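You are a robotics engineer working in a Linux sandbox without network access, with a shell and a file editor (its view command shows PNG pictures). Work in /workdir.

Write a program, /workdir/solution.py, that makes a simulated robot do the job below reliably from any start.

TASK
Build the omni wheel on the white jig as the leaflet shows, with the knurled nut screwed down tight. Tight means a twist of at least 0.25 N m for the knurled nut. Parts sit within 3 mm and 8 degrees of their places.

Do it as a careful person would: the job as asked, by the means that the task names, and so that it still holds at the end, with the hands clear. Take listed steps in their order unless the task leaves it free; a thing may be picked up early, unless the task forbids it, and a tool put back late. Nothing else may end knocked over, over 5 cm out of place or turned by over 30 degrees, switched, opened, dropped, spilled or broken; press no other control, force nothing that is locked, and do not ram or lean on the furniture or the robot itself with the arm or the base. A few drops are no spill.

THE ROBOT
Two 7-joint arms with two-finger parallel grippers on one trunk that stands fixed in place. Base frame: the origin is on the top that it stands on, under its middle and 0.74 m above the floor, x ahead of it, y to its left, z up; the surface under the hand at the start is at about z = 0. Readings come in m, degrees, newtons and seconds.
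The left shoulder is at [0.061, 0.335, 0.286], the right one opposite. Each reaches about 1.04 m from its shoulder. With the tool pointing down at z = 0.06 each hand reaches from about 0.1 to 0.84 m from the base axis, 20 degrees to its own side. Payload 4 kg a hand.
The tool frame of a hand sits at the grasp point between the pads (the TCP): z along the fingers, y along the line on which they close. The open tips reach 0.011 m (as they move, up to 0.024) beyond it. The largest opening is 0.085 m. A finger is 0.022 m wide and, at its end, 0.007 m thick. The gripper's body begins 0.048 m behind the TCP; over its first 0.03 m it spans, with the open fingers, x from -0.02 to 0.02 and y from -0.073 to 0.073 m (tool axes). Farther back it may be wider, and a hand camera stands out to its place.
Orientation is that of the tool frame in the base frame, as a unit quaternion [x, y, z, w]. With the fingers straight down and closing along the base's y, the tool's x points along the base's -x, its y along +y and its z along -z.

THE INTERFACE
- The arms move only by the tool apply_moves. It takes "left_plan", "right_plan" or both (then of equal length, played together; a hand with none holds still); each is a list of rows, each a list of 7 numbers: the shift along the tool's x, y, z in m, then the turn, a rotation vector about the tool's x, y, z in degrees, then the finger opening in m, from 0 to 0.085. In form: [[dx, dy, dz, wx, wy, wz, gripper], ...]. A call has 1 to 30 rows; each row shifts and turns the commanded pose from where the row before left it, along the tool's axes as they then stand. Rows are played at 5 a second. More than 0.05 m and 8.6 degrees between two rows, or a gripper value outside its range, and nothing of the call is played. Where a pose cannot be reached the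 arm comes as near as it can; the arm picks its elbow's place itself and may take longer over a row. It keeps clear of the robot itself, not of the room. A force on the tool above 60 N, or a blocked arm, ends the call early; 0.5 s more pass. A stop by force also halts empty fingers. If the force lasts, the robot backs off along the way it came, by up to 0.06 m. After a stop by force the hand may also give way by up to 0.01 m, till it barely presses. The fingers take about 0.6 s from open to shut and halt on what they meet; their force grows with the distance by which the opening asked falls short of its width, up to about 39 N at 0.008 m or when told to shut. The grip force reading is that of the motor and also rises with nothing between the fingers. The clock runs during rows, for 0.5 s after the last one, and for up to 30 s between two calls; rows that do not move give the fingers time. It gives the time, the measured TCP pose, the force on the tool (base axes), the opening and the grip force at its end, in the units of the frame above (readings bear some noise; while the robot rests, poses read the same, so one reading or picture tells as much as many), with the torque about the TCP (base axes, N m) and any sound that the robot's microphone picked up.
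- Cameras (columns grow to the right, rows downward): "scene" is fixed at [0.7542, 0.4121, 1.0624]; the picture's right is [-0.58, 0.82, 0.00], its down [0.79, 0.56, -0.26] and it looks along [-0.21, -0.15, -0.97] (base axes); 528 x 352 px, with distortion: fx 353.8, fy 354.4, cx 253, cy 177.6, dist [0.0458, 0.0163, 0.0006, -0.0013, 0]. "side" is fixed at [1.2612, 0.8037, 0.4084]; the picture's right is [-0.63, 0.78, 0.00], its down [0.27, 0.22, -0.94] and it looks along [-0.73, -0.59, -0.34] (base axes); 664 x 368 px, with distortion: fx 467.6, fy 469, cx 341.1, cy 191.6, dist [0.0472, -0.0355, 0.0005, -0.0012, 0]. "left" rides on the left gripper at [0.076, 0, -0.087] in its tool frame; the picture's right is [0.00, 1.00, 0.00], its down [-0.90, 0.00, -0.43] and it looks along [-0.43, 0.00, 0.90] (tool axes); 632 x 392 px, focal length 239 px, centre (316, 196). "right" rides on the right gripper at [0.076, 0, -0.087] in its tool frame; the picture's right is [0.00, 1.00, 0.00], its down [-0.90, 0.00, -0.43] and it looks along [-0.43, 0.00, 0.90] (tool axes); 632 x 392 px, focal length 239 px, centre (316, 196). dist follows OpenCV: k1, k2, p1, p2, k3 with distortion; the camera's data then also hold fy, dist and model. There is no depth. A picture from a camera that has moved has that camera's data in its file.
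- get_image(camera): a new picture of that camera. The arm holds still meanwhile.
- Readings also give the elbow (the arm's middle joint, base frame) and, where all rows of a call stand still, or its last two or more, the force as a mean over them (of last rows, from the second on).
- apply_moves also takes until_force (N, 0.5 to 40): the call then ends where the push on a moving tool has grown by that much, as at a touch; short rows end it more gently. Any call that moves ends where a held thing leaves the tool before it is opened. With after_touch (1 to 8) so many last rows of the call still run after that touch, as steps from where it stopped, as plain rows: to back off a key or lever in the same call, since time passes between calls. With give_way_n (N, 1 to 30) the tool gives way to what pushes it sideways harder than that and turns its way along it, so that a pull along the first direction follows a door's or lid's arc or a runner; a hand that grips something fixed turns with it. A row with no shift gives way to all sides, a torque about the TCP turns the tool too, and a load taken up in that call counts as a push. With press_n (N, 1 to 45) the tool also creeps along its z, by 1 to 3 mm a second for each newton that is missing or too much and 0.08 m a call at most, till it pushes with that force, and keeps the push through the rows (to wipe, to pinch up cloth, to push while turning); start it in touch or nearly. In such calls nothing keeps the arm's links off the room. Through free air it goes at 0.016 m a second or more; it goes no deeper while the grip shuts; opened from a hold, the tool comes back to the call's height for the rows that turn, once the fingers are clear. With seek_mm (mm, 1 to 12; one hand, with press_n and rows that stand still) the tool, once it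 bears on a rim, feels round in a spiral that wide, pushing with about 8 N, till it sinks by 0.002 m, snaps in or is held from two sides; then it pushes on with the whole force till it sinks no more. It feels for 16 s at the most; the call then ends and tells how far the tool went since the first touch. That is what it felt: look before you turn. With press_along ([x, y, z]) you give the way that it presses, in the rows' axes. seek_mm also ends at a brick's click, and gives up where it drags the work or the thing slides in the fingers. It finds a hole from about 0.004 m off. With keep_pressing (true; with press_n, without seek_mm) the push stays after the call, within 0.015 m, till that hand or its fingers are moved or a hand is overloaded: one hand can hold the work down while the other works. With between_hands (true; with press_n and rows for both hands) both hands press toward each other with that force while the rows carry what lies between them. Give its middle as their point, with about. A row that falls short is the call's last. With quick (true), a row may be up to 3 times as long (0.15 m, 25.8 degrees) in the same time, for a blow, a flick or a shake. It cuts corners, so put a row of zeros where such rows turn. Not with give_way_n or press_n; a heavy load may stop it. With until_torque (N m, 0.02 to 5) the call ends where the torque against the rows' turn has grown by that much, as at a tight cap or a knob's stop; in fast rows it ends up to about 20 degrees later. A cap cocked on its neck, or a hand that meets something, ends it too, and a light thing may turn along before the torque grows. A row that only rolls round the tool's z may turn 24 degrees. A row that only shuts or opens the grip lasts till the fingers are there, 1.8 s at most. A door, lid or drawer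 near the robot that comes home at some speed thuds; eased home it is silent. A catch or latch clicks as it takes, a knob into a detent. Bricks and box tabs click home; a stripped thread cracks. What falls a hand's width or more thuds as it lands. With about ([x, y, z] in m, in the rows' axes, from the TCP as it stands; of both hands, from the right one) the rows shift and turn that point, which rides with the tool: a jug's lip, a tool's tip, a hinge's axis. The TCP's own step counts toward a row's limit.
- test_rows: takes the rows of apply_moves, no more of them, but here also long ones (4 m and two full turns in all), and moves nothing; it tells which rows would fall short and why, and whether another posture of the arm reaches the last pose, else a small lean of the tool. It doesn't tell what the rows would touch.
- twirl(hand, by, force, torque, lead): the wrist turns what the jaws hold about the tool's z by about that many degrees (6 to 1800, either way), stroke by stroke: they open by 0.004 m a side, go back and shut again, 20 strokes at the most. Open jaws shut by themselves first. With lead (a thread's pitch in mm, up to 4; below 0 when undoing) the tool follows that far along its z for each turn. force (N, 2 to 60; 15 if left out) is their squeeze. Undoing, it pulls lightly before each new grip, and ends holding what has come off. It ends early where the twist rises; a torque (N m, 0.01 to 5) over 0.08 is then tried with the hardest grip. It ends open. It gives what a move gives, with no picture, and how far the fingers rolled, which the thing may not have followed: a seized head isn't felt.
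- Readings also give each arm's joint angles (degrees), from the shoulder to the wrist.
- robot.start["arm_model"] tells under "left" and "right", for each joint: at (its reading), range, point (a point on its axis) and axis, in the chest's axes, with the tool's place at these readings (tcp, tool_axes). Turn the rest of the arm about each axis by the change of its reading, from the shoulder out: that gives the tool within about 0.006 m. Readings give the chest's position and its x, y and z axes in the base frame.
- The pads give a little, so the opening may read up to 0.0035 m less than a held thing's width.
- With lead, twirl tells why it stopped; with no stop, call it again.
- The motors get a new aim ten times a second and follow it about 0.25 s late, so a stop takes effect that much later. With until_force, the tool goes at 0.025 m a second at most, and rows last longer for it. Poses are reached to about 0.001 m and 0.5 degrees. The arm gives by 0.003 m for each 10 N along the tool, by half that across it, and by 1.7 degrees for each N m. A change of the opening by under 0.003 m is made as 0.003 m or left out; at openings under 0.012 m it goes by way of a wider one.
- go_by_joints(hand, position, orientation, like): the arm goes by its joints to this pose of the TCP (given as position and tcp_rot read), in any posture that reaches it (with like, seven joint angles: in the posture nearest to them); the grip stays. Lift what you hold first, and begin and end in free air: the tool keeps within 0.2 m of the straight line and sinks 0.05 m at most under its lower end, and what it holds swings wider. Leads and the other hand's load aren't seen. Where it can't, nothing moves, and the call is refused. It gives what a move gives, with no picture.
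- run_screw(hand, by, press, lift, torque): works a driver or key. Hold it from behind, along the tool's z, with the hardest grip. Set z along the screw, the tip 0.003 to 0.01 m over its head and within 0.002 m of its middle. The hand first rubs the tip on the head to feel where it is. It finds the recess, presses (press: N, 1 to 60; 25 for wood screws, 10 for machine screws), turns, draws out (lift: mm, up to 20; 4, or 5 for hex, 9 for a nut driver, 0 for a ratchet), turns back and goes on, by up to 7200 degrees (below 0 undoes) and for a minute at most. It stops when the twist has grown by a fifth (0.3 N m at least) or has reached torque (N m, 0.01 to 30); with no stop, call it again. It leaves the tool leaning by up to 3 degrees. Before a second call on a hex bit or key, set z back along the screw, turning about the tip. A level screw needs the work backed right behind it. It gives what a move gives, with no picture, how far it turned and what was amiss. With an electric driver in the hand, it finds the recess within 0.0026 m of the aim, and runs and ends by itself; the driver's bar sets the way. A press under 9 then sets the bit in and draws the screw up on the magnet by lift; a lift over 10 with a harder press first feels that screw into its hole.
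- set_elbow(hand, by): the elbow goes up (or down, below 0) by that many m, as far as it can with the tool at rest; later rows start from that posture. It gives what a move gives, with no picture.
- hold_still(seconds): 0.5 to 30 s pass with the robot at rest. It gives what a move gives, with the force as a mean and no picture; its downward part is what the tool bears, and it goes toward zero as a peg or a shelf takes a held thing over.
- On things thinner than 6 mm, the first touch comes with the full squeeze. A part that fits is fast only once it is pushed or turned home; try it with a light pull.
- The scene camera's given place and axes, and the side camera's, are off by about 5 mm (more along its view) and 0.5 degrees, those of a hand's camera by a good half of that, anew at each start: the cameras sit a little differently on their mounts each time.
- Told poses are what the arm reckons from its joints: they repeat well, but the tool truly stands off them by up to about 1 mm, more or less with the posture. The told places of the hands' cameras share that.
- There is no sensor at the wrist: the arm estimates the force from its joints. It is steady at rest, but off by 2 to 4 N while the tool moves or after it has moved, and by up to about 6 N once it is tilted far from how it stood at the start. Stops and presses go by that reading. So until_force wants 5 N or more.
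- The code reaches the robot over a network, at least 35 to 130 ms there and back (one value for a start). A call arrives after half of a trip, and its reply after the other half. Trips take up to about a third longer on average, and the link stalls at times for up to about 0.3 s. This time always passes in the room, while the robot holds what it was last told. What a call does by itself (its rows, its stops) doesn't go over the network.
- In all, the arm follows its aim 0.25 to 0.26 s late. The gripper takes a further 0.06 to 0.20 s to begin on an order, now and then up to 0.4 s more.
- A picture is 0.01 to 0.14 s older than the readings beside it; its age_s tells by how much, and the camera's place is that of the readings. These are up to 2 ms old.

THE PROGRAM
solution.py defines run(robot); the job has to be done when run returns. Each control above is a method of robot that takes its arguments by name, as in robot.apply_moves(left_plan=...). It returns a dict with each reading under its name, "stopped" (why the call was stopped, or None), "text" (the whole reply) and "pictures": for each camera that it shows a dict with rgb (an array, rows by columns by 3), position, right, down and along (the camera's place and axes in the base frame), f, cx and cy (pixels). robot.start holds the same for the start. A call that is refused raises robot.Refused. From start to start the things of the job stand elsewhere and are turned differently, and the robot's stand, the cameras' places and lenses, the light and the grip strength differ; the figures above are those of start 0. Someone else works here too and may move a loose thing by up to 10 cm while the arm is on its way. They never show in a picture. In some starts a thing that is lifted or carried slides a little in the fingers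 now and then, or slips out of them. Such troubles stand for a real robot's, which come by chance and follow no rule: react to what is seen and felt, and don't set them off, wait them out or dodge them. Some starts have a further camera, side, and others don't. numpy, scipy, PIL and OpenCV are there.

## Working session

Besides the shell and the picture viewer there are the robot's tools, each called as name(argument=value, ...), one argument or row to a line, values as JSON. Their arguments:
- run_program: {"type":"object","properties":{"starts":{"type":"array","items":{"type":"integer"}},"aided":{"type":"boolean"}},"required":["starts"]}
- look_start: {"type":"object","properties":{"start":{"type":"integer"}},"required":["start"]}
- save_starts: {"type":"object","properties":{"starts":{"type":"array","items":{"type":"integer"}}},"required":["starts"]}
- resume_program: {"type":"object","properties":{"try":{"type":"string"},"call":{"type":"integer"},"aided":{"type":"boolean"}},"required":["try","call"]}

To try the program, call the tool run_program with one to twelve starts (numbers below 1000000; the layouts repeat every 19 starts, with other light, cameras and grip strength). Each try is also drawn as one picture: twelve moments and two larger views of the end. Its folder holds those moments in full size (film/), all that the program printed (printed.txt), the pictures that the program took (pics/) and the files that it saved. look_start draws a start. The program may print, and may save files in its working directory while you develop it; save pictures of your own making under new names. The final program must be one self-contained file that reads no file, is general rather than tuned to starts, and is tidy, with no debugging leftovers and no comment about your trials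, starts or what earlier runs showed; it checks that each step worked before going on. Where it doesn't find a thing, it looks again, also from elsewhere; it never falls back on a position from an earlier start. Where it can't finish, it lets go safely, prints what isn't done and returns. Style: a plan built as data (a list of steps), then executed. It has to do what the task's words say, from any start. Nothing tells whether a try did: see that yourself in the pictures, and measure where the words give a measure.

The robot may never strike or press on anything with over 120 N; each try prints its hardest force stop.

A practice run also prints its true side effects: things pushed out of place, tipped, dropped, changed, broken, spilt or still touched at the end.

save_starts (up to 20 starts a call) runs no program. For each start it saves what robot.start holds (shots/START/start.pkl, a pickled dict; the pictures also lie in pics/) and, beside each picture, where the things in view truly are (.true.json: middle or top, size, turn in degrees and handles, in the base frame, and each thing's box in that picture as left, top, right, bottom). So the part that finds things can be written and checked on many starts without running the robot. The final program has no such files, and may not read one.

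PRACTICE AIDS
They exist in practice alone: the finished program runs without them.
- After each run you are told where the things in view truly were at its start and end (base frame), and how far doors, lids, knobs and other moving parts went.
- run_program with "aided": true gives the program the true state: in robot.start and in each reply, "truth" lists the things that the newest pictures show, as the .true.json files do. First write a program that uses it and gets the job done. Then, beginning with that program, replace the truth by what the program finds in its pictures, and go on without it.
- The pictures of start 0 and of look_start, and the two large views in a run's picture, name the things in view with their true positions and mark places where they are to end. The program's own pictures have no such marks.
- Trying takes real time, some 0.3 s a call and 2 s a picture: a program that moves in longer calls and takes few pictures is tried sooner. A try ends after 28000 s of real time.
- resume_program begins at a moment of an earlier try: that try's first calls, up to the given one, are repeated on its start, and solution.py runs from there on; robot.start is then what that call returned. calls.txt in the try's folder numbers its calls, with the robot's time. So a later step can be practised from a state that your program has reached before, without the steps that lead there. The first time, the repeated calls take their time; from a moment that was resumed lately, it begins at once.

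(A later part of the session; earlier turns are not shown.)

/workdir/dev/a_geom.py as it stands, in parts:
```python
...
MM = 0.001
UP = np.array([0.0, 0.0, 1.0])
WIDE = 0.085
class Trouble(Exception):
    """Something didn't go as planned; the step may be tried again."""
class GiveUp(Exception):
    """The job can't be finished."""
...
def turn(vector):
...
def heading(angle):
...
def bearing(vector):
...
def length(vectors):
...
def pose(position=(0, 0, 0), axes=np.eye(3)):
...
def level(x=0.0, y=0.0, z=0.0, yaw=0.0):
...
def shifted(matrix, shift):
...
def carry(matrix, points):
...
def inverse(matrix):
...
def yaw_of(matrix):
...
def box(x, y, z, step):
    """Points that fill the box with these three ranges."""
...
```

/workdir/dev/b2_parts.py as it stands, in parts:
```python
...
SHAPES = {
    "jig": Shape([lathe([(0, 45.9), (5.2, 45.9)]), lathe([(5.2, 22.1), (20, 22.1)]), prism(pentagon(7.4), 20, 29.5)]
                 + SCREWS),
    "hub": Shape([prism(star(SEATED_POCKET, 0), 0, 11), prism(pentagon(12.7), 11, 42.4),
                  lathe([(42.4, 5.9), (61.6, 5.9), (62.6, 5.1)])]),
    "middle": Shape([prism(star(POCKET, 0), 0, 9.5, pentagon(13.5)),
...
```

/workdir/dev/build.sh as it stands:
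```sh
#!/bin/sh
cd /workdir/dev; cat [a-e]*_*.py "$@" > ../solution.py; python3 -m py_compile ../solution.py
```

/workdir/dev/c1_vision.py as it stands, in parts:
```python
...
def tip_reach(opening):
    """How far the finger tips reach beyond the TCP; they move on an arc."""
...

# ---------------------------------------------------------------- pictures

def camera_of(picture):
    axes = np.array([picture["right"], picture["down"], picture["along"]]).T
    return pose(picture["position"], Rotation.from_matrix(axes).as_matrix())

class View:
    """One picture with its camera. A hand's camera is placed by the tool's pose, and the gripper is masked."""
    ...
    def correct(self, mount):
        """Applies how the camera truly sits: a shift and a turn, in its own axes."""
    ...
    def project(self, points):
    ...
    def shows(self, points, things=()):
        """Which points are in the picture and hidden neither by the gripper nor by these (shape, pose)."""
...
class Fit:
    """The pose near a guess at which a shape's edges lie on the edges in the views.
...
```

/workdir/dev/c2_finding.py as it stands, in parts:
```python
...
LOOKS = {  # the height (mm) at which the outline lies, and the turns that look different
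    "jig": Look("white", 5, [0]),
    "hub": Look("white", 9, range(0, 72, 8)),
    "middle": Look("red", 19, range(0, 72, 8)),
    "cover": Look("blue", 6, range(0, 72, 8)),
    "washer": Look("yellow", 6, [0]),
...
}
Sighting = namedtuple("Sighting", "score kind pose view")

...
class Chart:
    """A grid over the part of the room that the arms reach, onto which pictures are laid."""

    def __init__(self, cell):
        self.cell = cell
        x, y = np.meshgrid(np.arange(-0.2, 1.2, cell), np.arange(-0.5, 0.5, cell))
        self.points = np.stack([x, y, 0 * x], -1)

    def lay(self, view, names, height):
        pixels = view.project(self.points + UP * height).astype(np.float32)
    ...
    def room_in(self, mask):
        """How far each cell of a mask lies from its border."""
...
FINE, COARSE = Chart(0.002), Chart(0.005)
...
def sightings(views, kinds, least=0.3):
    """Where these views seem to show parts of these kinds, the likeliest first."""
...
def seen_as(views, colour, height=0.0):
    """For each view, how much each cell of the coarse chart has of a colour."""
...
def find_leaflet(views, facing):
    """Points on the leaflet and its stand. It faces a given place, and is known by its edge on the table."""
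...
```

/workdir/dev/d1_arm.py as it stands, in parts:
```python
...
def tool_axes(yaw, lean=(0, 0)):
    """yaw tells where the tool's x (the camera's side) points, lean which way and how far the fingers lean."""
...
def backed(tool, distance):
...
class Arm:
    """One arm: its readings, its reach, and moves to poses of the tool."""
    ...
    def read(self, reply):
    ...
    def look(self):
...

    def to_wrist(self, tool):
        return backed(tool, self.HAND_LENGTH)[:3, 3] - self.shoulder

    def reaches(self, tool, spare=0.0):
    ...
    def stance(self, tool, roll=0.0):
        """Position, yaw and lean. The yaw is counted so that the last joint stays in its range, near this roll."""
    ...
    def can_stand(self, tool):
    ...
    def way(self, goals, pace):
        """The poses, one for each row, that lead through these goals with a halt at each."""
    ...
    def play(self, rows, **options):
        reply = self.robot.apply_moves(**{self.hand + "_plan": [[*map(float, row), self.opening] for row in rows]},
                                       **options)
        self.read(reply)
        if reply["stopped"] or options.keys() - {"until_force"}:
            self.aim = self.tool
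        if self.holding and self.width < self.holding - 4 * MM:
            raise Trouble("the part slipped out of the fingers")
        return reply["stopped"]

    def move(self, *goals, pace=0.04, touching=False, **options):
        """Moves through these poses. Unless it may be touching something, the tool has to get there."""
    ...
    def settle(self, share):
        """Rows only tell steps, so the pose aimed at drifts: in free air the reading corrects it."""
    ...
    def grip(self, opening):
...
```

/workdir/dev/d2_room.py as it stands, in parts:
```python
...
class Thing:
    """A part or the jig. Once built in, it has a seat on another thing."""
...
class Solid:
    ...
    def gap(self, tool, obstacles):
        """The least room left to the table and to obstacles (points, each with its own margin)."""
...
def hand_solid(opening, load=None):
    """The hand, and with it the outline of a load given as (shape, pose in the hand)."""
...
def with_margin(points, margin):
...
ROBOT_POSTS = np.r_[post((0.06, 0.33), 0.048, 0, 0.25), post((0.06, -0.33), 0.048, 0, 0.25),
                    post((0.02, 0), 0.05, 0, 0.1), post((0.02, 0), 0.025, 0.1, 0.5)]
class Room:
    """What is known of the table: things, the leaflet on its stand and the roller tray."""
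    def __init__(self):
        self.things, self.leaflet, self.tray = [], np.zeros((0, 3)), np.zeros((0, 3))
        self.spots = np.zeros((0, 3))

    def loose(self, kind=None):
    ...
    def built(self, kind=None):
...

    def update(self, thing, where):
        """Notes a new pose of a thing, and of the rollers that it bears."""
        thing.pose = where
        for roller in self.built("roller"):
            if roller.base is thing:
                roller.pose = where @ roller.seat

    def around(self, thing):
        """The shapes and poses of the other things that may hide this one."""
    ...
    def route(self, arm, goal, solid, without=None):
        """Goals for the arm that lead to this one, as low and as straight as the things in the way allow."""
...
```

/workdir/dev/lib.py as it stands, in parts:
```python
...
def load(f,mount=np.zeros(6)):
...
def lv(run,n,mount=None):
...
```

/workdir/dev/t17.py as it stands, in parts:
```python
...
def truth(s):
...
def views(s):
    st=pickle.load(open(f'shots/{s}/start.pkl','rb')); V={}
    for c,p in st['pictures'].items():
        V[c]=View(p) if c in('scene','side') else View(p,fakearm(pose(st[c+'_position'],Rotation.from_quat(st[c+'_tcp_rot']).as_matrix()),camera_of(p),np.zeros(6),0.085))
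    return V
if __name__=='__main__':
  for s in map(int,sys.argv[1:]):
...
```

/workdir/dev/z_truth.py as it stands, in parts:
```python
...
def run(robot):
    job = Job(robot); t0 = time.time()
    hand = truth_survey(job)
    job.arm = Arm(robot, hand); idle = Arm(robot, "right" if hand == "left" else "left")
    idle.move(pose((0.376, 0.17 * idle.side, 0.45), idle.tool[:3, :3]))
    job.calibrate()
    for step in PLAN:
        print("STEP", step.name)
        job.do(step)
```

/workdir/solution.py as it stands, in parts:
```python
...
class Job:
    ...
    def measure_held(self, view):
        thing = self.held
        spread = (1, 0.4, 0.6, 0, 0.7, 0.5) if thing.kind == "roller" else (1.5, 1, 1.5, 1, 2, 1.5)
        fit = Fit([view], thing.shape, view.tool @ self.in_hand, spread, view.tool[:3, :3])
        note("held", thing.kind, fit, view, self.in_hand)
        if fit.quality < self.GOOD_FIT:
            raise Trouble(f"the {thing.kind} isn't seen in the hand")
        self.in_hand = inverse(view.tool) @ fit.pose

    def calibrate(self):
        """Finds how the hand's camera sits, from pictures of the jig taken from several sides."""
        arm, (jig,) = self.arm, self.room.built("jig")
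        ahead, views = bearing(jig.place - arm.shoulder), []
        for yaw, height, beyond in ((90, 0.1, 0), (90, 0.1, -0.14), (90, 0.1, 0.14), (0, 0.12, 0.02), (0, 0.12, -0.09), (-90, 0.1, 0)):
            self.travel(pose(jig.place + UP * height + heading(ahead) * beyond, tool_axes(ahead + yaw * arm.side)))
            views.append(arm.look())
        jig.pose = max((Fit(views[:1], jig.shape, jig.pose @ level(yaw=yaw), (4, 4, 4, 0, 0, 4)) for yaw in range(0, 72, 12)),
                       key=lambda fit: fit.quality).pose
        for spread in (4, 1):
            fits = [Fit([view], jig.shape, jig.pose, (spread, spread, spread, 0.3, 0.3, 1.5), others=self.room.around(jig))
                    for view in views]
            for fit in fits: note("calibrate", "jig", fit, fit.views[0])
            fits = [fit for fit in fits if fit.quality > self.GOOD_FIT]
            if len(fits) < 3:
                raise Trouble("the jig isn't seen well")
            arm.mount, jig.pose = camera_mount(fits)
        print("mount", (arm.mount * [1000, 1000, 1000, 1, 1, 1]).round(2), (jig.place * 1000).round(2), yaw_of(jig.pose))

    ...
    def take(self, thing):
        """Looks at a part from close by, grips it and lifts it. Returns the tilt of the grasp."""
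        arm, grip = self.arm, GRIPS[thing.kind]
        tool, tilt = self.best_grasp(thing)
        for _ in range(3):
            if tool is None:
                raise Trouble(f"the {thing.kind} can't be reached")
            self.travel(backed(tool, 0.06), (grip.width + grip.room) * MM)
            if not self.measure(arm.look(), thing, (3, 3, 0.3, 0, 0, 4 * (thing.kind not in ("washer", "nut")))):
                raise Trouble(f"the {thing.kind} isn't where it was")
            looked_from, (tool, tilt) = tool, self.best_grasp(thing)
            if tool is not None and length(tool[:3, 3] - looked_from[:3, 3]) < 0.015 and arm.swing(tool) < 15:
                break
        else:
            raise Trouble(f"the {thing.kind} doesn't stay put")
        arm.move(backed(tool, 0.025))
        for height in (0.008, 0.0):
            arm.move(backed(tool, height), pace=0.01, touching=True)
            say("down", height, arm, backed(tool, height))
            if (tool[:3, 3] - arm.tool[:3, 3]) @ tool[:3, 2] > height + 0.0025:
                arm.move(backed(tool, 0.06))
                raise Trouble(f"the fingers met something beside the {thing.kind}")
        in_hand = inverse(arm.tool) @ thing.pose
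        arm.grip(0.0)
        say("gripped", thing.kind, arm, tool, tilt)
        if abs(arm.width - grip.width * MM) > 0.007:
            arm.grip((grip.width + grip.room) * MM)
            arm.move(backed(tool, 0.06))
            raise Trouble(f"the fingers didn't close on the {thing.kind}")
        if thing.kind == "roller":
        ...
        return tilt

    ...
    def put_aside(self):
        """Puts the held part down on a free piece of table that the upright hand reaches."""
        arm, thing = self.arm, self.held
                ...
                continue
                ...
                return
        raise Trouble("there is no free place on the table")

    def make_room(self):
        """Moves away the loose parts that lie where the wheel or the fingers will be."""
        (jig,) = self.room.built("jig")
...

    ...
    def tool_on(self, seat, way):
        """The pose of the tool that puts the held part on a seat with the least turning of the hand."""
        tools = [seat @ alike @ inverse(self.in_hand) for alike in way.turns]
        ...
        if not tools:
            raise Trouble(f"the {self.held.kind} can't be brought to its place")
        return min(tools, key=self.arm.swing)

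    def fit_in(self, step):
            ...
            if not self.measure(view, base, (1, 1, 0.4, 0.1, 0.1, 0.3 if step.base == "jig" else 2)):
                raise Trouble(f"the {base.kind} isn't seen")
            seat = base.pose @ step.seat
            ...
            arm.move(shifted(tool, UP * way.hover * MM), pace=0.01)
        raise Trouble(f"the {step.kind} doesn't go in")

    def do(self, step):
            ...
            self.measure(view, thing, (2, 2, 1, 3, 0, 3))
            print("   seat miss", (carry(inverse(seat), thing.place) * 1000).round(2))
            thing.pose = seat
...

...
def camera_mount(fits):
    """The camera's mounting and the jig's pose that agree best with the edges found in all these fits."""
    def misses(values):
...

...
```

```bash
cd /workdir/dev; cp e1_grips.py old/e1_v1.py; cp e2_job.py old/e2_v1.py; cat > e1_grips.py <<'EOF'
# ---------------------------------------------------------------- how each part is held and where it goes (mm)

# A hold: the point of the part's top that lies between the fingers, the way of the tool's x, the width there,
# how deep the finger tips go, how much wider the fingers open to get there, and the tilts that it allows.
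Hold = namedtuple("Hold", "point way width depth room tilts")
Grasp = namedtuple("Grasp", "tool hold tilt")
ANY_TILT, STEEP = range(-45, 64, 3), [tilt for tilt in range(-45, 64, 3) if abs(tilt) >= 30]


def plate_holds(top, depth, most_tilt):
    """Upright fingers wedge into two pockets. Tilted ones would ride up there, so they take the neck of an arm."""
    pockets = [Hold(10.6 * heading(angle) + UP * top, angle + flip, 48.5, depth, 22, range(-most_tilt, most_tilt + 1, 3))
               for angle in range(36, 360, 72) for flip in (0, 180)]
    necks = [Hold(32.1 * heading(angle) + UP * top, angle + flip, 13.8, 6.3, 9, STEEP)
             for angle in range(0, 360, 72) for flip in (0, 180)]
    return pockets + necks


def round_holds(top, width, depth):
    return [Hold(UP * top, way, width, depth, 16, ANY_TILT) for way in range(0, 360, 15)]


HOLDS = {
    "hub": [Hold(1.5 * heading(angle) + UP * 42.4, angle + flip, 28.5, 20, 20, ANY_TILT)
            for angle in range(0, 360, 72) for flip in (90, -90)],
    "middle": plate_holds(25, 12, 18),
    "cover": plate_holds(8, 6.3, 9),
    "washer": round_holds(8, 41.8, 6.3),
    "nut": round_holds(14.2, 37.6, 9.5),
    "roller": [Hold(np.zeros(3), way, 24, 6, 6.5, ANY_TILT) for way in (90, -90)],
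}


def grasps(thing):
    """Every way to take a thing as it lies."""
    for hold in HOLDS[thing.kind]:
        yaw, reach, depth = yaw_of(thing.pose) + hold.way, tip_reach(hold.width * MM), hold.depth * MM
        for tilt in hold.tilts:
            if thing.kind == "roller":
                axes = tool_axes(yaw, heading(yaw + 90)[:2] * tilt)
                yield Grasp(backed(pose(thing.place, axes), reach - depth * (1 - abs(tilt) / 75)), hold, abs(tilt))
                continue
            # A tilted finger dips into the part with one corner; that corner's cut is centred on the hold.
            axes, angle = tool_axes(yaw, heading(yaw)[:2] * tilt), np.radians(abs(tilt))
            behind = depth * np.tan(angle)
            ahead = min(0.022 / np.cos(angle) - behind, depth / max(np.tan(angle), 1e-6))
            sign = 1 if tilt >= 0 else -1
            corner = carry(thing.pose, hold.point * MM) - UP * depth - sign * heading(yaw) * (ahead - behind) / 2
            yield Grasp(backed(pose(corner + sign * 0.011 * axes[:, 0], axes), reach), hold, abs(tilt))


# How a part goes in: the poses on its seat that are alike, how high over it and how far aside the hand looks from,
# the heights at which it feels for a hindrance, how it wiggles then (x, y, turn), and how far the fingers let go.
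Way = namedtuple("Way", "turns hover aside stages wiggle release")
FIFTHS, ANY_TURN = [level(yaw=yaw) for yaw in range(0, 360, 72)], [level(yaw=yaw) for yaw in range(0, 360, 15)]
LEANING = [pose(axes=turn([0, 18, 0])) @ level(yaw=yaw) for yaw in (0, 180)]
WAYS = {
    "hub": Way(FIFTHS, 25, 0, (12, 6, 0), (1.2, 1.2, 3), 12),
    "roller": Way(LEANING, 45, 0, (15, 9, 3, 0), (1.0, 1.6, 0), 6),
    "middle": Way(FIFTHS, 64, 60, (54, 47, 34, 28, 12, 5, 0), (1.2, 1.2, 2), 8),
    "cover": Way(FIFTHS, 40, 60, (29, 22, 12, 6, 3, 0), (1.2, 1.2, 2), 4),
    "washer": Way(ANY_TURN, 32, 35, (21, 15, 8, 0), (1.5, 1.5, 0), 10),
    "nut": Way(ANY_TURN, 25, 35, (14,), (0, 0, 0), 10),
}

Step = namedtuple("Step", "name action kind base seat")


def roller_steps(base, first_pocket, height):
    return [Step(f"roller {k + 1} in the {base} plate", "build", "roller", base,
                 level(yaw=first_pocket + 72 * k) @ level(50.55 * MM, 0, height * MM)) for k in range(5)]


PLAN = [
    Step("hub plate on the jig", "build", "hub", "jig", level(z=20 * MM)),
    *roller_steps("hub", 0, 8),
    Step("middle plate on the hub", "build", "middle", "hub", level(z=11 * MM)),
    *roller_steps("middle", 36, 22),
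    Step("cover plate on the middle plate", "build", "cover", "middle", level(z=25 * MM)),
    Step("washer on the stud", "build", "washer", "hub", level(z=44 * MM)),
    Step("nut started on the stud", "start_nut", "nut", "hub", level(z=52 * MM)),
    Step("nut screwed down tight", "tighten", "nut", "hub", level(z=52 * MM)),
]


EOF
cat > e2_job.py <<'EOF'
# ---------------------------------------------------------------- the job

LOOKOUTS = [  # rounds of places to look from: x, y and the way of the tool's x, as for the left hand
    [(0.27, 0.2, 90), (0.47, 0.25, 90), (0.66, 0.22, 90)],
    [(0.62, 0.08, 90), (0.35, 0.07, 90)],
    [(0.36, 0.2, 0), (0.64, 0.3, 0), (0.5, 0.15, -90)],
]
LOOKOUT_HEIGHT, GOOD_FIT, TRIES, PITCH, TORQUE = 0.31, 0.3, 5, 1.75, 0.45


class Job:
    def __init__(self, robot):
        self.robot, self.room, self.to_do = robot, Room(), list(PLAN)
        self.arm = self.held = self.in_hand = None

    # ---- getting to know the table

    def prepare(self):
        """Gives the job to the arm on the jig's side, parks the other one and finds all the things."""
        robot, room = self.robot, self.room
        arms = {arm.side: arm for arm in (Arm(robot, "left"), Arm(robot, "right"))}
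        pictures = robot.start["pictures"]
        found = sightings([View(pictures["scene"])] + [View(pictures[arm.hand], arm) for arm in arms.values()], ["jig"], 0.6)
        first = -1 if found and found[0].pose[1, 3] < 0 else 1
        for side in (first, -first):
            self.arm, idle = arms[side], arms[-side]
            idle.move(idle.raised(0.45), pose((0.376, 0.17 * idle.side, 0.45), idle.aim[:3, :3]))
            self.arm.move(self.arm.raised(LOOKOUT_HEIGHT))
            for views in self.look_round():
                for sighting in sightings(views, ["jig"], 0.65)[:1]:
                    room.things = [Thing("jig", sighting.pose)]
                    room.survey(views, self.wanted())
                    self.calibrate()
                    for view in views:
                        view.correct(self.arm.mount)
                    room.survey(views, self.wanted())
                    return
        raise GiveUp("the jig isn't found")

    def wanted(self):
        return [step.kind for step in self.to_do if step.action != "tighten"]

    def look_round(self):
        """Looks over the table from more and more places, and gives all the views after each round."""
        arm, views = self.arm, []
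        for places in LOOKOUTS:
            for x, y, yaw in places:
                self.travel(pose((x, y * arm.side, LOOKOUT_HEIGHT), tool_axes(yaw * arm.side)), WIDE)
                views.append(arm.look())
                keep(views[-1])  # dev
            yield views

    def calibrate(self):
        """Finds how the hand's camera sits, from pictures of the jig taken from several sides."""
        arm, jig = self.arm, self.room.jig
        ahead, views = bearing(jig.place - arm.shoulder), []
        for yaw, height, beyond in ((90, 0.1, 0), (90, 0.1, -0.14), (90, 0.1, 0.14),
                                    (0, 0.12, 0.02), (0, 0.12, -0.09), (-90, 0.1, 0)):
            tool = pose(jig.place + UP * height + heading(ahead) * beyond, tool_axes(ahead + yaw * arm.side))
            if arm.reaches(tool) and hand_solid(WIDE).gap(tool, self.room.obstacles()) > 0.005:
                self.travel(tool)
                views.append(arm.look())
        jig.pose = max((Fit(views[:1], jig.shape, jig.pose @ level(yaw=yaw), (4, 4, 4, 0, 0, 4))
                        for yaw in range(0, 72, 12)), key=lambda fit: fit.quality).pose
        for spread in (4, 1):
            fits = [Fit([view], jig.shape, jig.pose, (spread, spread, spread, 0.3, 0.3, 1.5),
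                        others=self.room.around(jig)) for view in views]
            for fit in fits * (spread == 1): note("calibrate", "jig", fit, fit.views[0])  # dev
            fits = [fit for fit in fits if fit.quality > GOOD_FIT]
            if len(fits) < 3:
                raise Trouble("the jig isn't seen well")
            arm.mount, jig.pose = camera_mount(fits)
        print("mount", (arm.mount * [1000, 1000, 1000, 1, 1, 1]).round(2), (jig.place * 1000).round(2), yaw_of(jig.pose))  # dev

    # ---- moving and measuring

    def travel(self, goal, opening=None):
        arm = self.arm
        solid = hand_solid(max(arm.width, opening or 0), (self.held.shape, self.in_hand) if self.held else None)
        arm.opening = opening or arm.opening
        arm.move(*self.room.route(arm, goal, solid, self.held))

    def measure(self, view, thing, spread):
        """Fits a thing near its known pose, and notes the new one if the picture bears it out."""
        if self.held:
            self.held.pose = view.tool @ self.in_hand
        fit = Fit([view], thing.shape, thing.pose, spread, turn(UP * yaw_of(thing.pose)), self.room.around(thing))
        note("measure", thing.kind, fit, view)  # dev
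        if fit.quality < GOOD_FIT:
            return False
        self.room.update(thing, fit.pose)
        return True

    def measure_held(self, view):
        """Finds how the part lies in the hand. It may have slid there, so a wide search competes with a close one."""
        thing = self.held
        spread = (1, 0.3, 0.6, 0, 0.7, 0.5) if thing.kind == "roller" else (1.5, 1, 1.5, 1, 2, 1.5)
        close, wide = (Fit([view], thing.shape, view.tool @ self.in_hand, spread, view.tool[:3, :3])
                       for spread in (spread, (4, 0.3, 4, 0, 7, 0.5)))
        note("held", thing.kind, close, view); note("wide", thing.kind, wide, view)  # dev
        fit = wide if wide.quality > close.quality + 0.06 else close
        if fit.quality < GOOD_FIT:
            raise Trouble(f"the {thing.kind} isn't seen in the hand")
        self.in_hand = inverse(view.tool) @ fit.pose

    # ---- taking and putting down

    def best_grasp(self, thing):
        """The most upright grasp that the arm reaches and that is clear of other things, if there is one."""
        arm, obstacles = self.arm, self.room.obstacles(thing, tray=thing.kind != "roller")
        options = [grasp for grasp in grasps(thing) if arm.can_stand(grasp.tool)
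                   and arm.reaches(backed(grasp.tool, 0.06)) and arm.reaches(shifted(grasp.tool, UP * 0.09))]
        for grasp in sorted(options, key=lambda grasp: grasp.tilt + arm.swing(grasp.tool) / 100):
            if hand_solid((grasp.hold.width + grasp.hold.room) * MM).gap(grasp.tool, obstacles) > 0.001:
                return grasp
        return None

    def choose(self, kind):
        """The loose part of this kind that lies nearest to the jig and can be taken."""
        for thing in sorted(self.room.loose(kind), key=lambda thing: length(thing.place - self.room.jig.place)):
            if self.best_grasp(thing):
                return thing
        raise Trouble(f"no {kind} is found that can be taken")

    def approach(self, thing):
        """Goes over a part and looks at it from close by. Returns the grasp for it."""
        arm, grasp = self.arm, self.best_grasp(thing)
        for _ in range(3):
            if grasp is None:
                raise Trouble(f"the {thing.kind} can't be reached")
            self.travel(backed(grasp.tool, 0.06), (grasp.hold.width + grasp.hold.room) * MM)
            if not self.measure(arm.look(), thing, (3, 3, 0.3, 0, 0, 4 * (thing.kind not in DISCS))):
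                self.room.things.remove(thing)
                raise Trouble(f"the {thing.kind} isn't where it was")
            before, grasp = grasp, self.best_grasp(thing)
            if (grasp and grasp.hold.width == before.hold.width and arm.swing(grasp.tool) < 20
                    and length((grasp.tool - before.tool)[:3, 3]) < 0.015):
                return grasp
        raise Trouble(f"the {thing.kind} doesn't stay put")

    def take(self, thing):
        """Grips a part and lifts it. Returns the tilt of the grasp."""
        arm, (tool, hold, tilt) = self.arm, self.approach(thing)
        arm.move(backed(tool, 0.025))
        for height in (0.008, 0.0):
            arm.move(backed(tool, height), pace=0.01, touching=True)
            say("down", height, arm, backed(tool, height))  # dev
            if (tool[:3, 3] - arm.tool[:3, 3]) @ tool[:3, 2] > height + 0.0025:
                raise Trouble(f"the fingers met something beside the {thing.kind}")
        in_hand = inverse(arm.tool) @ thing.pose
        arm.grip(0.0)
        say("gripped", thing.kind, arm, tool, tilt)  # dev
        if abs(arm.width - hold.width * MM) > 0.007:
            arm.grip((hold.width + hold.room) * MM)
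            raise Trouble(f"the fingers didn't close on the {thing.kind}")
        if thing.kind == "roller":
            in_hand = pose(in_hand[:3, 3] * [1, 0, 1], turn([180, 0, 0]) @ turn(UP * 90))
        self.held, self.in_hand, arm.holding = thing, in_hand, arm.width
        arm.move(shifted(tool, UP * 0.015), pace=0.008, touching=True)
        arm.move(shifted(tool, UP * 0.04), pace=0.015)
        return tilt

    def lower(self, seat, tool, stages, wiggle=(0, 0, 0)):
        """Lowers the held part stage by stage, and wiggles it where it is held up. Tells whether it got down."""
        arm = self.arm
        arm.move(shifted(tool, UP * stages[0] * MM), pace=0.02)
        for stage in stages[1:]:
            goal = shifted(tool, UP * stage * MM)
            arm.move(goal, pace=0.004, touching=True)
            say("lower", stage, arm, goal)  # dev
            for x, y, yaw in np.diag(wiggle)[[2, 1, 0]]:
                if (x or y or yaw) and arm.tool[2, 3] > goal[2, 3] + 1.5 * MM:
                    offsets = [level(x * sign * MM, y * sign * MM, 0, yaw * sign) for sign in (1, -1, 0)]
                    arm.move(*(seat @ offset @ inverse(seat) @ goal for offset in offsets), pace=0.0012, touching=True)
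                    say("WIGGLE", (x, y, yaw), arm, goal)  # dev
            if arm.tool[2, 3] > goal[2, 3] + 1.8 * MM:
                return False
            if arm.tool[2, 3] < goal[2, 3] + 0.9 * MM:
                arm.settle(0.4)
        return True

    def let_go(self):
        arm, thing = self.arm, self.held
        thing.pose, self.held = arm.tool @ self.in_hand, None
        arm.grip(arm.width + WAYS[thing.kind].release * MM)
        say("let go", thing.kind, arm, arm.aim)  # dev
        arm.move(backed(arm.aim, 0.02), pace=0.007, touching=True)
        arm.move(backed(arm.aim, 0.04), pace=0.02)

    def put_aside(self):
        """Puts the held part down on a free piece of table that the upright hand reaches."""
        arm, thing = self.arm, self.held
        obstacles, solid = self.room.obstacles(thing), hand_solid(arm.width + 0.01)
        lying, rest = arm.tool @ self.in_hand, -thing.shape.extent[0, 2] * (thing.kind == "roller")
        for spot in self.room.free_spots(thing, lying[:3, 3]):
            if not all(arm.reaches(pose(spot + UP * z, tool_axes(0)), 0.02) for z in (0, 0.12)):
                continue
            swing = bearing(spot - arm.shoulder) - bearing(lying[:3, 3] - arm.shoulder)
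            seat = level(*spot[:2], rest, yaw_of(lying) + swing)
            over = shifted(seat @ inverse(self.in_hand), UP * 0.03)
            if arm.can_stand(over) and arm.reaches(shifted(over, -UP * 0.03)) and solid.gap(over, obstacles) > 0.005:
                self.travel(over)
                self.measure_held(arm.look())
                self.lower(seat, seat @ inverse(self.in_hand), (8, 3, 0))
                self.let_go()
                thing.pose = level(*thing.place[:2], rest, yaw_of(thing.pose))
                return
        raise Trouble("there is no free place on the table")

    def make_room(self, step):
        """Moves away the loose parts that lie where the wheel or the fingers will be."""
        for thing in self.room.loose():
            cloud = thing.cloud()
            apart = length((cloud - self.room.jig.place)[:, :2])
            if thing.kind != step.kind and (apart < np.where(cloud[:, 2] > 0.015, 0.085, 0.066)).any():
                self.take(thing)
                self.put_aside()

    # ---- building

    def tool_on(self, seat, way):
        """The pose of the tool that puts the held part on a seat with the least turning of the hand."""
        tools = [seat @ alike @ inverse(self.in_hand) for alike in way.turns]
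        solid, obstacles = hand_solid(self.arm.width), with_margin(self.room.leaflet, 0.005)
        tools = [tool for tool in tools if self.arm.can_stand(tool) and solid.gap(tool, obstacles) > 0]
        if not tools:
            raise Trouble(f"the {self.held.kind} can't be brought to its place")
        return min(tools, key=self.arm.swing)

    def seat_of(self, step):
        seat = self.room.built(step.base)[0].pose @ step.seat
        return level(*seat[:3, 3], yaw_of(seat))

    def bring(self, step):
        """Takes the step's part with an upright hand and lowers it onto its seat. Returns the part."""
        arm, way, (base,) = self.arm, WAYS[step.kind], self.room.built(step.base)
        self.make_room(step)
        thing = self.choose(step.kind)
        if self.take(thing) > 0 and step.kind != "roller":
            self.put_aside()
            if self.take(thing) > 0:
                raise Trouble(f"the {step.kind} can't be taken upright")
        for _ in range(4):
            tool = self.tool_on(self.seat_of(step), way)
            self.travel(shifted(tool, (UP * way.hover - heading(yaw_of(tool)) * way.aside) * MM))
            view = arm.look()
            self.measure_held(view)
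            if not self.measure(view, base, (1, 1, 0.4, 0.1, 0.1, 0.3 if step.base == "jig" else 2)):
                raise Trouble(f"the {base.kind} isn't seen")
            tool = self.tool_on(self.seat_of(step), way)
            arm.move(shifted(tool, UP * way.hover * MM))
            if self.lower(self.seat_of(step), tool, way.stages, way.wiggle):
                return thing
            arm.move(shifted(tool, UP * way.hover * MM), pace=0.01)
        raise Trouble(f"the {step.kind} doesn't go in")

    def build(self, step):
        thing, (base,) = self.bring(step), self.room.built(step.base)
        self.let_go()
        view = self.arm.look()
        if step.kind == "roller":
            self.measure(view, base, (1, 1, 0.4, 0.1, 0.1, 2))
        seat = self.seat_of(step)
        thing.pose = seat if step.kind == "roller" else level(*seat[:3, 3], yaw_of(thing.pose))
        self.measure(view, thing, (0.5, 0.7, 0.3, 0.3, 0, 0.7) if step.kind == "roller" else (1, 1, 1, 0.5, 0.5, 2))
        print("   seat miss", (carry(inverse(seat), thing.place) * 1000).round(2))  # dev
        thing.base, thing.seat = base, step.seat

    def start_nut(self, step):
        """Sets the nut on the end of the stud and gives it its first turn."""
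        arm, nut = self.arm, self.bring(step)
        arm.play([np.zeros(6)] * 8, press_n=5)
        nut.pose, self.held = arm.tool @ self.in_hand, None
        print("   nut touches at", (nut.place - self.seat_of(step)[:3, 3]) * 1000)  # dev
        arm.twirl(360, PITCH, TORQUE)
        nut.pose = shifted(level(*self.seat_of(step)[:2, 3], nut.place[2]), -UP * PITCH * MM)
        if not self.measure(arm.look(), nut, (0.7, 0.7, 1.5, 0.3, 0.3, 0)):
            self.room.things.remove(nut)
            raise Trouble("the nut isn't on the stud")
        nut.base, nut.seat = self.room.built(step.base)[0], step.seat

    def tighten(self, step):
        """Turns the nut till it twice stops the wrist with the torque asked for, and lies on the washer."""
        arm, (nut,), stops = self.arm, self.room.built("nut"), 0
        for _ in range(8):
            before = arm.tool[2, 3]
            stops = stops + 1 if arm.twirl(1080, PITCH, TORQUE) else 0
            nut.pose = shifted(nut.pose, UP * (arm.tool[2, 3] - before))
            self.measure(arm.look(), nut, (0.7, 0.7, 1.5, 0.3, 0.3, 0))
            print("   nut", (nut.place - self.seat_of(step)[:3, 3]) * 1000, carry(inverse(arm.tool), nut.place) * 1000)  # dev
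            if stops == 2:
                return
        raise Trouble("the nut doesn't get tight")

    # ---- running the plan

    def recover(self):
        """Gets the hand empty and clear, and looks for the loose things anew."""
        arm = self.arm
        arm.aim = arm.tool
        if self.held and arm.holding is None:
            self.room.things.remove(self.held)
            self.held = None
        arm.move(backed(arm.aim, 0.04), pace=0.01, touching=True)
        if self.held:
            self.put_aside()
        for views in self.look_round():
            if self.room.survey(views, self.wanted()):
                return

    def work(self):
        self.prepare()
        while self.to_do:
            step = self.to_do[0]
            print("STEP", step.name, self.arm.reply["t"])  # dev
            for attempt in range(TRIES):
                try:
                    if attempt:
                        self.recover()
                    getattr(self, step.action)(step)
                    break
                except (Trouble, self.robot.Refused) as trouble:
                    print(f"{step.name}: {trouble}")
            else:
                raise GiveUp(f"{TRIES} tries failed")
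            self.to_do.pop(0)

    def withdraw(self):
        arm = self.arm
        arm.aim = arm.tool
        arm.move(backed(arm.aim, 0.03), pace=0.01, touching=True)
        arm.move(arm.raised(0.25))


def camera_mount(fits):
    """The camera's mounting and the jig's pose that agree best with the edges found in all these fits."""
    def misses(values):
        mount, where = values[:6] * [MM, MM, MM, 1, 1, 1], level(*values[6:9] * MM, values[9])
        rows = [values[:3] / 4, values[3:6] / 0.3, [values[8] / 0.1]]
        for fit in fits:
            (edges,) = fit.edges
            edges.view.correct(mount)
            off = ((edges.view.project(carry(where, edges.local)) - edges.pixels) * edges.across).sum(1)
            rows.append((off - fit.target) * np.sqrt(fit.weight) * 0.5)
        return np.concatenate(rows)

    first = np.r_[np.zeros(6), fits[0].pose[:3, 3] / MM, yaw_of(fits[0].pose)]
    values = least_squares(misses, first, x_scale="jac").x
    misses(values)
    return values[:6] * [MM, MM, MM, 1, 1, 1], level(*values[6:9] * MM, values[9])


def run(robot):
    job = Job(robot)
    try:
        job.work()
        print("The wheel is built and its nut is tight.")
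    except (GiveUp, Trouble, robot.Refused) as reason:
        print(f"Stopped: {reason}. Not done: {'; '.join(step.name for step in job.to_do)}.")
    job.withdraw()
EOF
python3 - <<'EOF'
def sub(p,a,b,n=1):
    s=open(p).read(); assert a in s,(p,a); open(p,'w').write(s.replace(a,b) if n==0 else s.replace(a,b,n))
sub('d1_arm.py','''        if self.holding and self.width < self.holding - 4 * MM:
            raise''','''        if self.holding and self.width < self.holding - 5 * MM:
            self.holding = None
            print(reply["text"][-400:])  # dev
            raise''')
sub('d1_arm.py','''    def to_wrist(self, tool):''','''    def raised(self, height):
        return shifted(self.aim, UP * max(0.0, height - self.aim[2, 3]))

    def to_wrist(self, tool):''')
s=open('d1_arm.py').read().rstrip()+'''

    def twirl(self, angle, pitch, torque):
        """Turns a nut, and ends open. Tells whether its twist rose to the torque."""
        reply = self.robot.twirl(hand=self.hand, by=angle, force=15, torque=torque, lead=pitch * np.sign(angle))
        self.read(reply)
        self.aim, self.opening, self.holding = self.tool, min(self.width, WIDE), None
        print("    twirl", {k: reply[k] for k in ("stopped", "t", "fingers rolled", "strokes")})  # dev
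        return "torque asked" in (reply["stopped"] or "")


'''
open('d1_arm.py','w').write(s)
sub('d2_room.py','''        self.spots = np.zeros((0, 3))
''','''        self.space = np.zeros(COARSE.points.shape[:2])

    @property
    def jig(self):
        return self.things[0]
''')
sub('d2_room.py','''    def update(self, thing, where):''','''    def survey(self, views, wanted):
        """Finds the loose parts of a list of kinds, and what else is on the table. Tells whether all were found."""
        leaflet = find_leaflet(views, self.jig.place)
        self.leaflet = self.leaflet if leaflet is None else leaflet
        table, self.tray = seen_as(views, "table").max(0) > 0.5, find_tray(views)
        self.things, missing = self.built(), list(wanted)
        for sighting in sightings(views, set(wanted), 0.45):
            thing = self.identify(sighting) if missing else None
            if thing and thing.kind in missing:
                missing.remove(thing.kind)
                self.things.append(thing)
                table |= length((COARSE.points - thing.place)[..., :2]) < thing.shape.radius + 0.01
        self.space = COARSE.room_in(cv2.morphologyEx(table.astype(np.uint8), cv2.MORPH_CLOSE, np.ones((3, 3))))
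        print("survey", missing, [(t.kind, *(t.place * 1000).round().astype(int).tolist(), round(yaw_of(t.pose))) for t in self.loose()])  # dev
        return not missing

    def identify(self, sighting):
        """The new thing that a sighting shows, if it is none of the known ones and its edges bear it out."""
        _, kind, where, view = sighting
        place, radius = where[:3, 3], SHAPES[kind].radius
        if (any(length((thing.place - place)[:2]) < max(radius, thing.shape.radius) for thing in self.things)
                or not view.shows(place[None] + UP * LOOKS[kind].height * MM,
                                  [(thing.shape, thing.pose) for thing in self.things])[0]):
            return None
        if kind == "roller":
            in_tray = (length((self.tray - place)[:, :2]) < 0.008).any()
            where = shifted(where, UP * (0.018 if in_tray else 0.012))
        fits = {other: Fit([view], SHAPES[other], where, (3, 3, 0.5, 0, 0, 5 * (kind not in DISCS)))
                for other in (DISCS if kind in DISCS else [kind])}
        kind = max(fits, key=lambda other: fits[other].quality)
        found = fits[kind].pose
        return Thing(kind, level(*found[:2, 3], where[2, 3], yaw_of(found))) if fits[kind].quality > GOOD_FIT else None

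    def free_spots(self, thing, near):
        """Places on the table where a thing can be put down, the nearest first."""
        radius = thing.shape.radius
        spots = COARSE.points[::3, ::3][self.space[::3, ::3] > radius + 0.025]
        others = np.concatenate([other.cloud() for other in self.things if other is not thing])
        for spot in sorted(spots, key=lambda spot: length(spot - near)):
            if (length(spot - self.jig.place) > radius + 0.1
                    and length((others - spot)[:, :2]).min() > radius + 0.025):
                yield spot

    def update(self, thing, where):''')
s=open('c2_finding.py').read().rstrip()+'''


def find_tray(views):
    """Points that fill the wooden tray."""
    wood = (seen_as(views, "wood", 0.012).max(0) > 0.5) & (seen_as(views, "table", 0.012).max(0) < 0.5)
    outlines, _ = cv2.findContours(wood.astype(np.uint8), cv2.RETR_EXTERNAL, cv2.CHAIN_APPROX_SIMPLE)
    inside = np.zeros(wood.shape, np.uint8)
    for outline in sorted(outlines, key=cv2.contourArea)[-1:]:
        if cv2.contourArea(outline) * COARSE.cell ** 2 > 0.005:
            cv2.fillConvexPoly(inside, cv2.convexHull(outline), 1)
    return np.concatenate([COARSE.points[inside > 0] + UP * z for z in (0.008, 0.02)])


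'''
s=s.replace('Sighting = namedtuple','DISCS = ("washer", "nut")\nSighting = namedtuple')
open('c2_finding.py','w').write(s)
sub('c1_vision.py','''# ---------------------------------------------------------------- pictures
''','''# ---------------------------------------------------------------- pictures

GOOD_FIT = 0.3

''')
sub('e2_job.py','LOOKOUT_HEIGHT, GOOD_FIT, TRIES, PITCH, TORQUE = 0.31, 0.3, 5, 1.75, 0.45','LOOKOUT_HEIGHT, TRIES, PITCH, TORQUE = 0.31, 5, 1.75, 0.45')
EOF
cat > z_dev.py <<'EOF'


# ---- dev only
import pickle
np.set_printoptions(suppress=True, linewidth=200, legacy="1.25")
_SEEN = []
def keep(view):
    if not hasattr(view, "n"):
        _SEEN.append(0); view.n = len(_SEEN)
        pickle.dump(dict(rgb=view.rgb.astype(np.uint8), told=view.told, camera=view.camera, focal=view.focal, centre=view.centre, tool=view.tool, opening=view.opening), open(f"v{view.n:03d}.pkl", "wb"))
    return view.n
def note(what, kind, fit, view):
    n = keep(view)
    pickle.dump((kind, fit.guess, fit.pose, fit.spread, fit.axes, [(next(k for k in SHAPES if SHAPES[k] is s), p) for s, p in fit.others]), open(f"v{n:03d}_{what}_{kind}.fit", "wb"))
    T = fit.pose
    _LOG.write(f"  v{n} {what} {kind} {(T[:3,3]*1000).round(1)} yaw {yaw_of(T):.1f} d {(fit.state*fit.spread*[1000,1000,1000,1,1,1]).round(1)} q {fit.quality:.2f} n {fit.count}\n")
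def say(what, arg, arm, goal, *more):
    _LOG.write(f"    {what} {arg} {more or ''} err {((arm.tool[:3,3]-goal[:3,3])*1000).round(1)} F {arm.reply[arm.hand+'_force']} w {arm.width} t {arm.reply['t']} {np.round(arm.reply[arm.hand+'_joint angles']).astype(int) if what in('gripped','let go') else ''}\n")
_LOG = open("log.txt", "w", buffering=1)
_print = print
def print(*a):
    _print(*a, file=_LOG)
    if isinstance(a[0], str) and (": " in a[0][:45] or a[0].startswith("The wheel")) and not a[0].startswith(("t:", " ")) and "\n" not in a[0]: _print(*a)
EOF
cat > fake.py <<'EOF'
# dry run of the planner without a robot, from saved lookouts or truth
import sys; sys.path.insert(0,'dev')
from t17 import *
class R: pass
def mk(s):
    r=R(); r.start=pickle.load(open(f'shots/{s}/start.pkl','rb')); T=truth(s); job=Job(r); room=job.room
    room.things=[Thing('jig',level(*T[-1][1][:2],0,0))]
    for k,c,yaw in T[:-1]:
        if k=='leaflet':
            face=box((-0.21,0.21),(0,0),(0,0.265),0.01); face[:,1]=face[:,2]*0.135/0.265
            room.leaflet=carry(level(*c[:2],0,yaw)@level(0,-0.0965),np.r_[face,box((-0.21,0.21),(0.135,0.193),(0,0.2),0.02)])
        else: room.things.append(Thing(k,level(*c[:2],0.018*(k=='roller'),yaw)))
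    P=np.array([t.place for t in room.loose('roller')])
    room.tray=box((P[:,0].min()-0.025,P[:,0].max()+0.025),(P[:,1].min()-0.03,P[:,1].max()+0.03),(0.008,0.02),0.008)
    X=COARSE.points; free=(np.abs(X[...,1])<0.38)&(X[...,0]>-0.08)&(X[...,0]<1.08)
    for Q in (room.tray,room.leaflet,ROBOT_POSTS):
        i=np.round((Q[:,:2]-[-0.2,-0.5])/0.005).astype(int); m=np.zeros(free.shape,np.uint8); m[i[:,1],i[:,0]]=1; free&=cv2.dilate(m,np.ones((4,4)))==0
    room.space=COARSE.room_in(free)
    job.arm=Arm(r,'left' if P[0,1]>0 else 'right'); return job
def put(arm,tool):
    arm.aim=arm.tool=tool; arm.roll=-arm.side*(arm.stance(tool)[3]-bearing(arm.to_wrist(tool)))
if __name__=='__main__':
  for s in range(19):
    job=mk(s); t=time.time(); out=[]; arm=job.arm
    for k in ('hub','middle','cover','washer','nut'):
        put(arm,pose(job.room.jig.place+UP*0.11,tool_axes(0)))
        th=job.room.loose(k)[0]; g=job.best_grasp(th); out.append((k,g and g.tilt,g and g.hold.width))
        if g is not None:
            try: out.append(len(job.room.route(job.arm,backed(g.tool,0.06),hand_solid(0.07))))
            except Trouble as e: out.append('NOWAY')
    print(s,out,'%.1fs'%(time.time()-t))
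EOF
./build.sh z_dev.py; cd ..; python3 dev/fake.py; cat > dev/t21.py <<'EOF'
import sys; sys.path.insert(0,'dev')
from t17 import *
for s in (7,13,11,12,22,37):
    T=truth(s%19); V=[lv(f'011_start{s}',n) for n in range(1,4)]; t=time.time()
    r=Room(); r.things=[Thing('jig',sightings(V,['jig'],0.65)[0].pose)]; r.survey(V,[p.kind for p in PLAN[:-1]])
    print(r.tray.min(0),r.tray.max(0),time.time()-t)
EOF
python3 dev/t21.py
```

```text
0 [('hub', 0, 28.5), 1, ('middle', 0, 48.5), 1, ('cover', 33, 13.8), 1, ('washer', 18, 41.8), 1, ('nut', 0, 37.6), 1] 0.4s
1 [('hub', 0, 28.5), 1, ('middle', 0, 48.5), 1, ('cover', 30, 13.8), 2, ('washer', 9, 41.8), 1, ('nut', 33, 37.6), 1] 0.5s
2 [('hub', 0, 28.5), 1, ('middle', 0, 48.5), 1, ('cover', 36, 13.8), 2, ('washer', 12, 41.8), 1, ('nut', 33, 37.6), 1] 0.5s
3 [('hub', 0, 28.5), 1, ('middle', 0, 48.5), 1, ('cover', 9, 48.5), 1, ('washer', 0, 41.8), 1, ('nut', 15, 37.6), 1] 0.4s
4 [('hub', 0, 28.5), 1, ('middle', 0, 48.5), 1, ('cover', 30, 13.8), 1, ('washer', 0, 41.8), 1, ('nut', 0, 37.6), 1] 0.4s
5 [('hub', 0, 28.5), 1, ('middle', 18, 48.5), 1, ('cover', 3, 48.5), 1, ('washer', 0, 41.8), 1, ('nut', 48, 37.6), 2] 0.5s
6 [('hub', 0, 28.5), 1, ('middle', 0, 48.5), 1, ('cover', 0, 48.5), 1, ('washer', 24, 41.8), 1, ('nut', 42, 37.6), 1] 0.4s
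7 [('hub', 0, 28.5), 1, ('middle', 0, 48.5), 1, ('cover', 30, 13.8), 1, ('washer', 18, 41.8), 1, ('nut', 0, 37.6), 1] 0.5s
8 [('hub', 0, 28.5), 1, ('middle', 0, 48.5), 1, ('cover', 30, 13.8), 1, ('washer', 18, 41.8), 1, ('nut', 3, 37.6), 1] 0.4s
9 [('hub', 0, 28.5), 1, ('middle', 0, 48.5), 1, ('cover', 30, 13.8), 1, ('washer', 0, 41.8), 1, ('nut', 42, 37.6), 1] 0.4s
10 [('hub', 0, 28.5), 1, ('middle', 0, 48.5), 1, ('cover', 30, 13.8), 1, ('washer', 21, 41.8), 1, ('nut', 21, 37.6), 1] 0.4s
11 [('hub', 0, 28.5), 1, ('middle', 0, 48.5), 1, ('cover', 30, 13.8), 1, ('washer', 45, 41.8), 1, ('nut', 39, 37.6), 1] 0.4s
12 [('hub', 0, 28.5), 1, ('middle', 0, 48.5), 1, ('cover', 30, 13.8), 1, ('washer', 45, 41.8), 1, ('nut', 3, 37.6), 1] 0.4s
13 [('hub', 0, 28.5), 1, ('middle', 0, 48.5), 1, ('cover', 33, 13.8), 1, ('washer', 0, 41.8), 1, ('nut', 39, 37.6), 'NOWAY'] 4.7s
14 [('hub', 0, 28.5), 1, ('middle', 6, 48.5), 1, ('cover', 3, 48.5), 1, ('washer', 36, 41.8), 1, ('nut', 48, 37.6), 1] 0.4s
15 [('hub', 0, 28.5), 1, ('middle', 6, 48.5), 1, ('cover', 0, 48.5), 1, ('washer', 27, 41.8), 1, ('nut', 0, 37.6), 1] 0.4s
16 [('hub', 0, 28.5), 1, ('middle', 0, 48.5), 1, ('cover', 30, 13.8), 1, ('washer', 0, 41.8), 1, ('nut', 24, 37.6), 1] 0.4s
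17 [('hub', 0, 28.5), 1, ('middle', 0, 48.5), 1, ('cover', 30, 13.8), 1, ('washer', 9, 41.8), 1, ('nut', 0, 37.6), 1] 0.4s
18 [('hub', 0, 28.5), 1, ('middle', 0, 48.5), 1, ('cover', 30, 13.8), 1, ('washer', 51, 41.8), 1, ('nut', 39, 37.6), 1] 0.4s
leaflet 0.8696882724761963 [0.46  0.097 0.   ] 0.0
survey [] [('nut', 160, -74, 0, 0), ('washer', 215, -334, 0, 0), ('roller', 636, -177, 18, 4), ('roller', 740, -174, 18, 179), ('roller', 689, -177, 18, 2), ('roller', 689, -258, 18, 0), ('roller', 793, -259, 18, 178), ('roller', 740, -260, 18, 0), ('roller', 793, -174, 18, 179), ('roller', 636, -259, 18, 180), ('cover', 8, -161, 0, 4), ('roller', 845, -173, 18, 178), ('middle', 416, -117, 0, 14), ('roller', 845, -259, 18, -180), ('hub', 415, -314, 0, 12)]
[ 0.61  -0.29   0.008] [ 0.865 -0.14   0.02 ] 3.578066825866699
leaflet 0.8267377018928528 [ 0.493 -0.046  0.   ] -172.0
survey [] [('roller', 365, 175, 18, -1), ('middle', 753, 318, 0, 39), ('roller', 207, 257, 18, -2), ('roller', 311, 258, 18, 3), ('roller', 260, 257, 18, 0), ('washer', 541, 121, 0, 0), ('roller', 363, 260, 18, 2), ('nut', 787, -57, 0, 0), ('roller', 312, 175, 18, 177), ('roller', 207, 175, 18, 177), ('roller', 260, 175, 18, 176), ('roller', 156, 257, 18, 1), ('roller', 155, 175, 18, -3), ('hub', 559, 292, 0, 5), ('cover', 946, 170, 0, 43)]
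[0.135 0.145 0.008] [0.385 0.29  0.02 ] 3.6225392818450928
leaflet 0.8398974537849426 [ 0.472 -0.186  0.   ] -176.00000000000003
survey [] [('nut', 976, 331, 0, 0), ('roller', 312, 256, 18, 2), ('roller', 364, 175, 18, 0), ('roller', 207, 256, 18, -2), ('roller', 260, 256, 18, 2), ('cover', 851, 250, 0, 48), ('roller', 365, 258, 18, 0), ('roller', 155, 259, 18, 179), ('roller', 312, 172, 18, 3), ('hub', 626, 294, 0, 40), ('roller', 207, 172, 18, 177), ('roller', 260, 172, 18, 177), ('roller', 154, 172, 18, 2), ('washer', 980, 169, 0, 0), ('middle', 725, 92, 0, 29)]
[0.135 0.14  0.008] [0.385 0.29  0.02 ] 3.6169300079345703
leaflet 0.8118192553520203 [ 0.467 -0.166  0.   ] 172.0
survey [] [('nut', 767, 218, 0, 0), ('roller', 364, 260, 18, 2), ('roller', 313, 260, 18, -2), ('roller', 260, 258, 18, 3), ('roller', 417, 174, 18, 3), ('roller', 417, 257, 18, 0), ('roller', 364, 175, 18, 0), ('roller', 208, 258, 18, -2), ('roller', 313, 175, 18, 2), ('roller', 260, 175, 18, -2), ('hub', 608, 299, 0, 31), ('roller', 208, 177, 18, 3), ('cover', 878, 242, 0, 11), ('washer', 1001, 279, 0, 0), ('middle', 697, 76, 0, 1)]
[0.185 0.14  0.008] [0.44 0.29 0.02] 3.615861654281616
leaflet 0.905970573425293 [0.51  0.157 0.   ] 0.0
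survey [] [('nut', 76, -172, 0, 0), ('washer', 460, -296, 0, 0), ('roller', 686, -177, 18, 178), ('roller', 633, -177, 18, 2), ('roller', 737, -177, 18, 4), ('roller', 790, -177, 18, 177), ('roller', 841, -177, 18, 178), ('roller', 790, -263, 18, 177), ('roller', 686, -263, 18, 2), ('roller', 634, -262, 18, 0), ('roller', 737, -263, 18, 0), ('roller', 842, -262, 18, 0), ('cover', 250, -310, 0, 62), ('hub', 235, -143, 0, 40), ('middle', 485, -79, 0, 62)]
[ 0.61  -0.295  0.008] [ 0.865 -0.145  0.02 ] 3.7898287773132324
leaflet 0.8413987755775452 [ 0.433 -0.161  0.   ] -178.00000000000003
survey [] [('nut', 964, 248, 0, 0), ('roller', 311, 259, 18, 2), ('roller', 365, 259, 18, -2), ('roller', 364, 175, 18, 0), ('roller', 260, 256, 18, 0), ('roller', 207, 257, 18, -2), ('roller', 155, 256, 18, 3), ('roller', 310, 175, 18, 178), ('roller', 155, 173, 18, 0), ('hub', 658, 303, 0, 22), ('cover', 804, 110, 0, 63), ('roller', 261, 173, 18, 3), ('roller', 207, 173, 18, 2), ('middle', 527, 84, 0, 46), ('washer', 992, 122, 0, 0)]
[0.135 0.145 0.008] [0.385 0.29  0.02 ] 3.632272958755493
```

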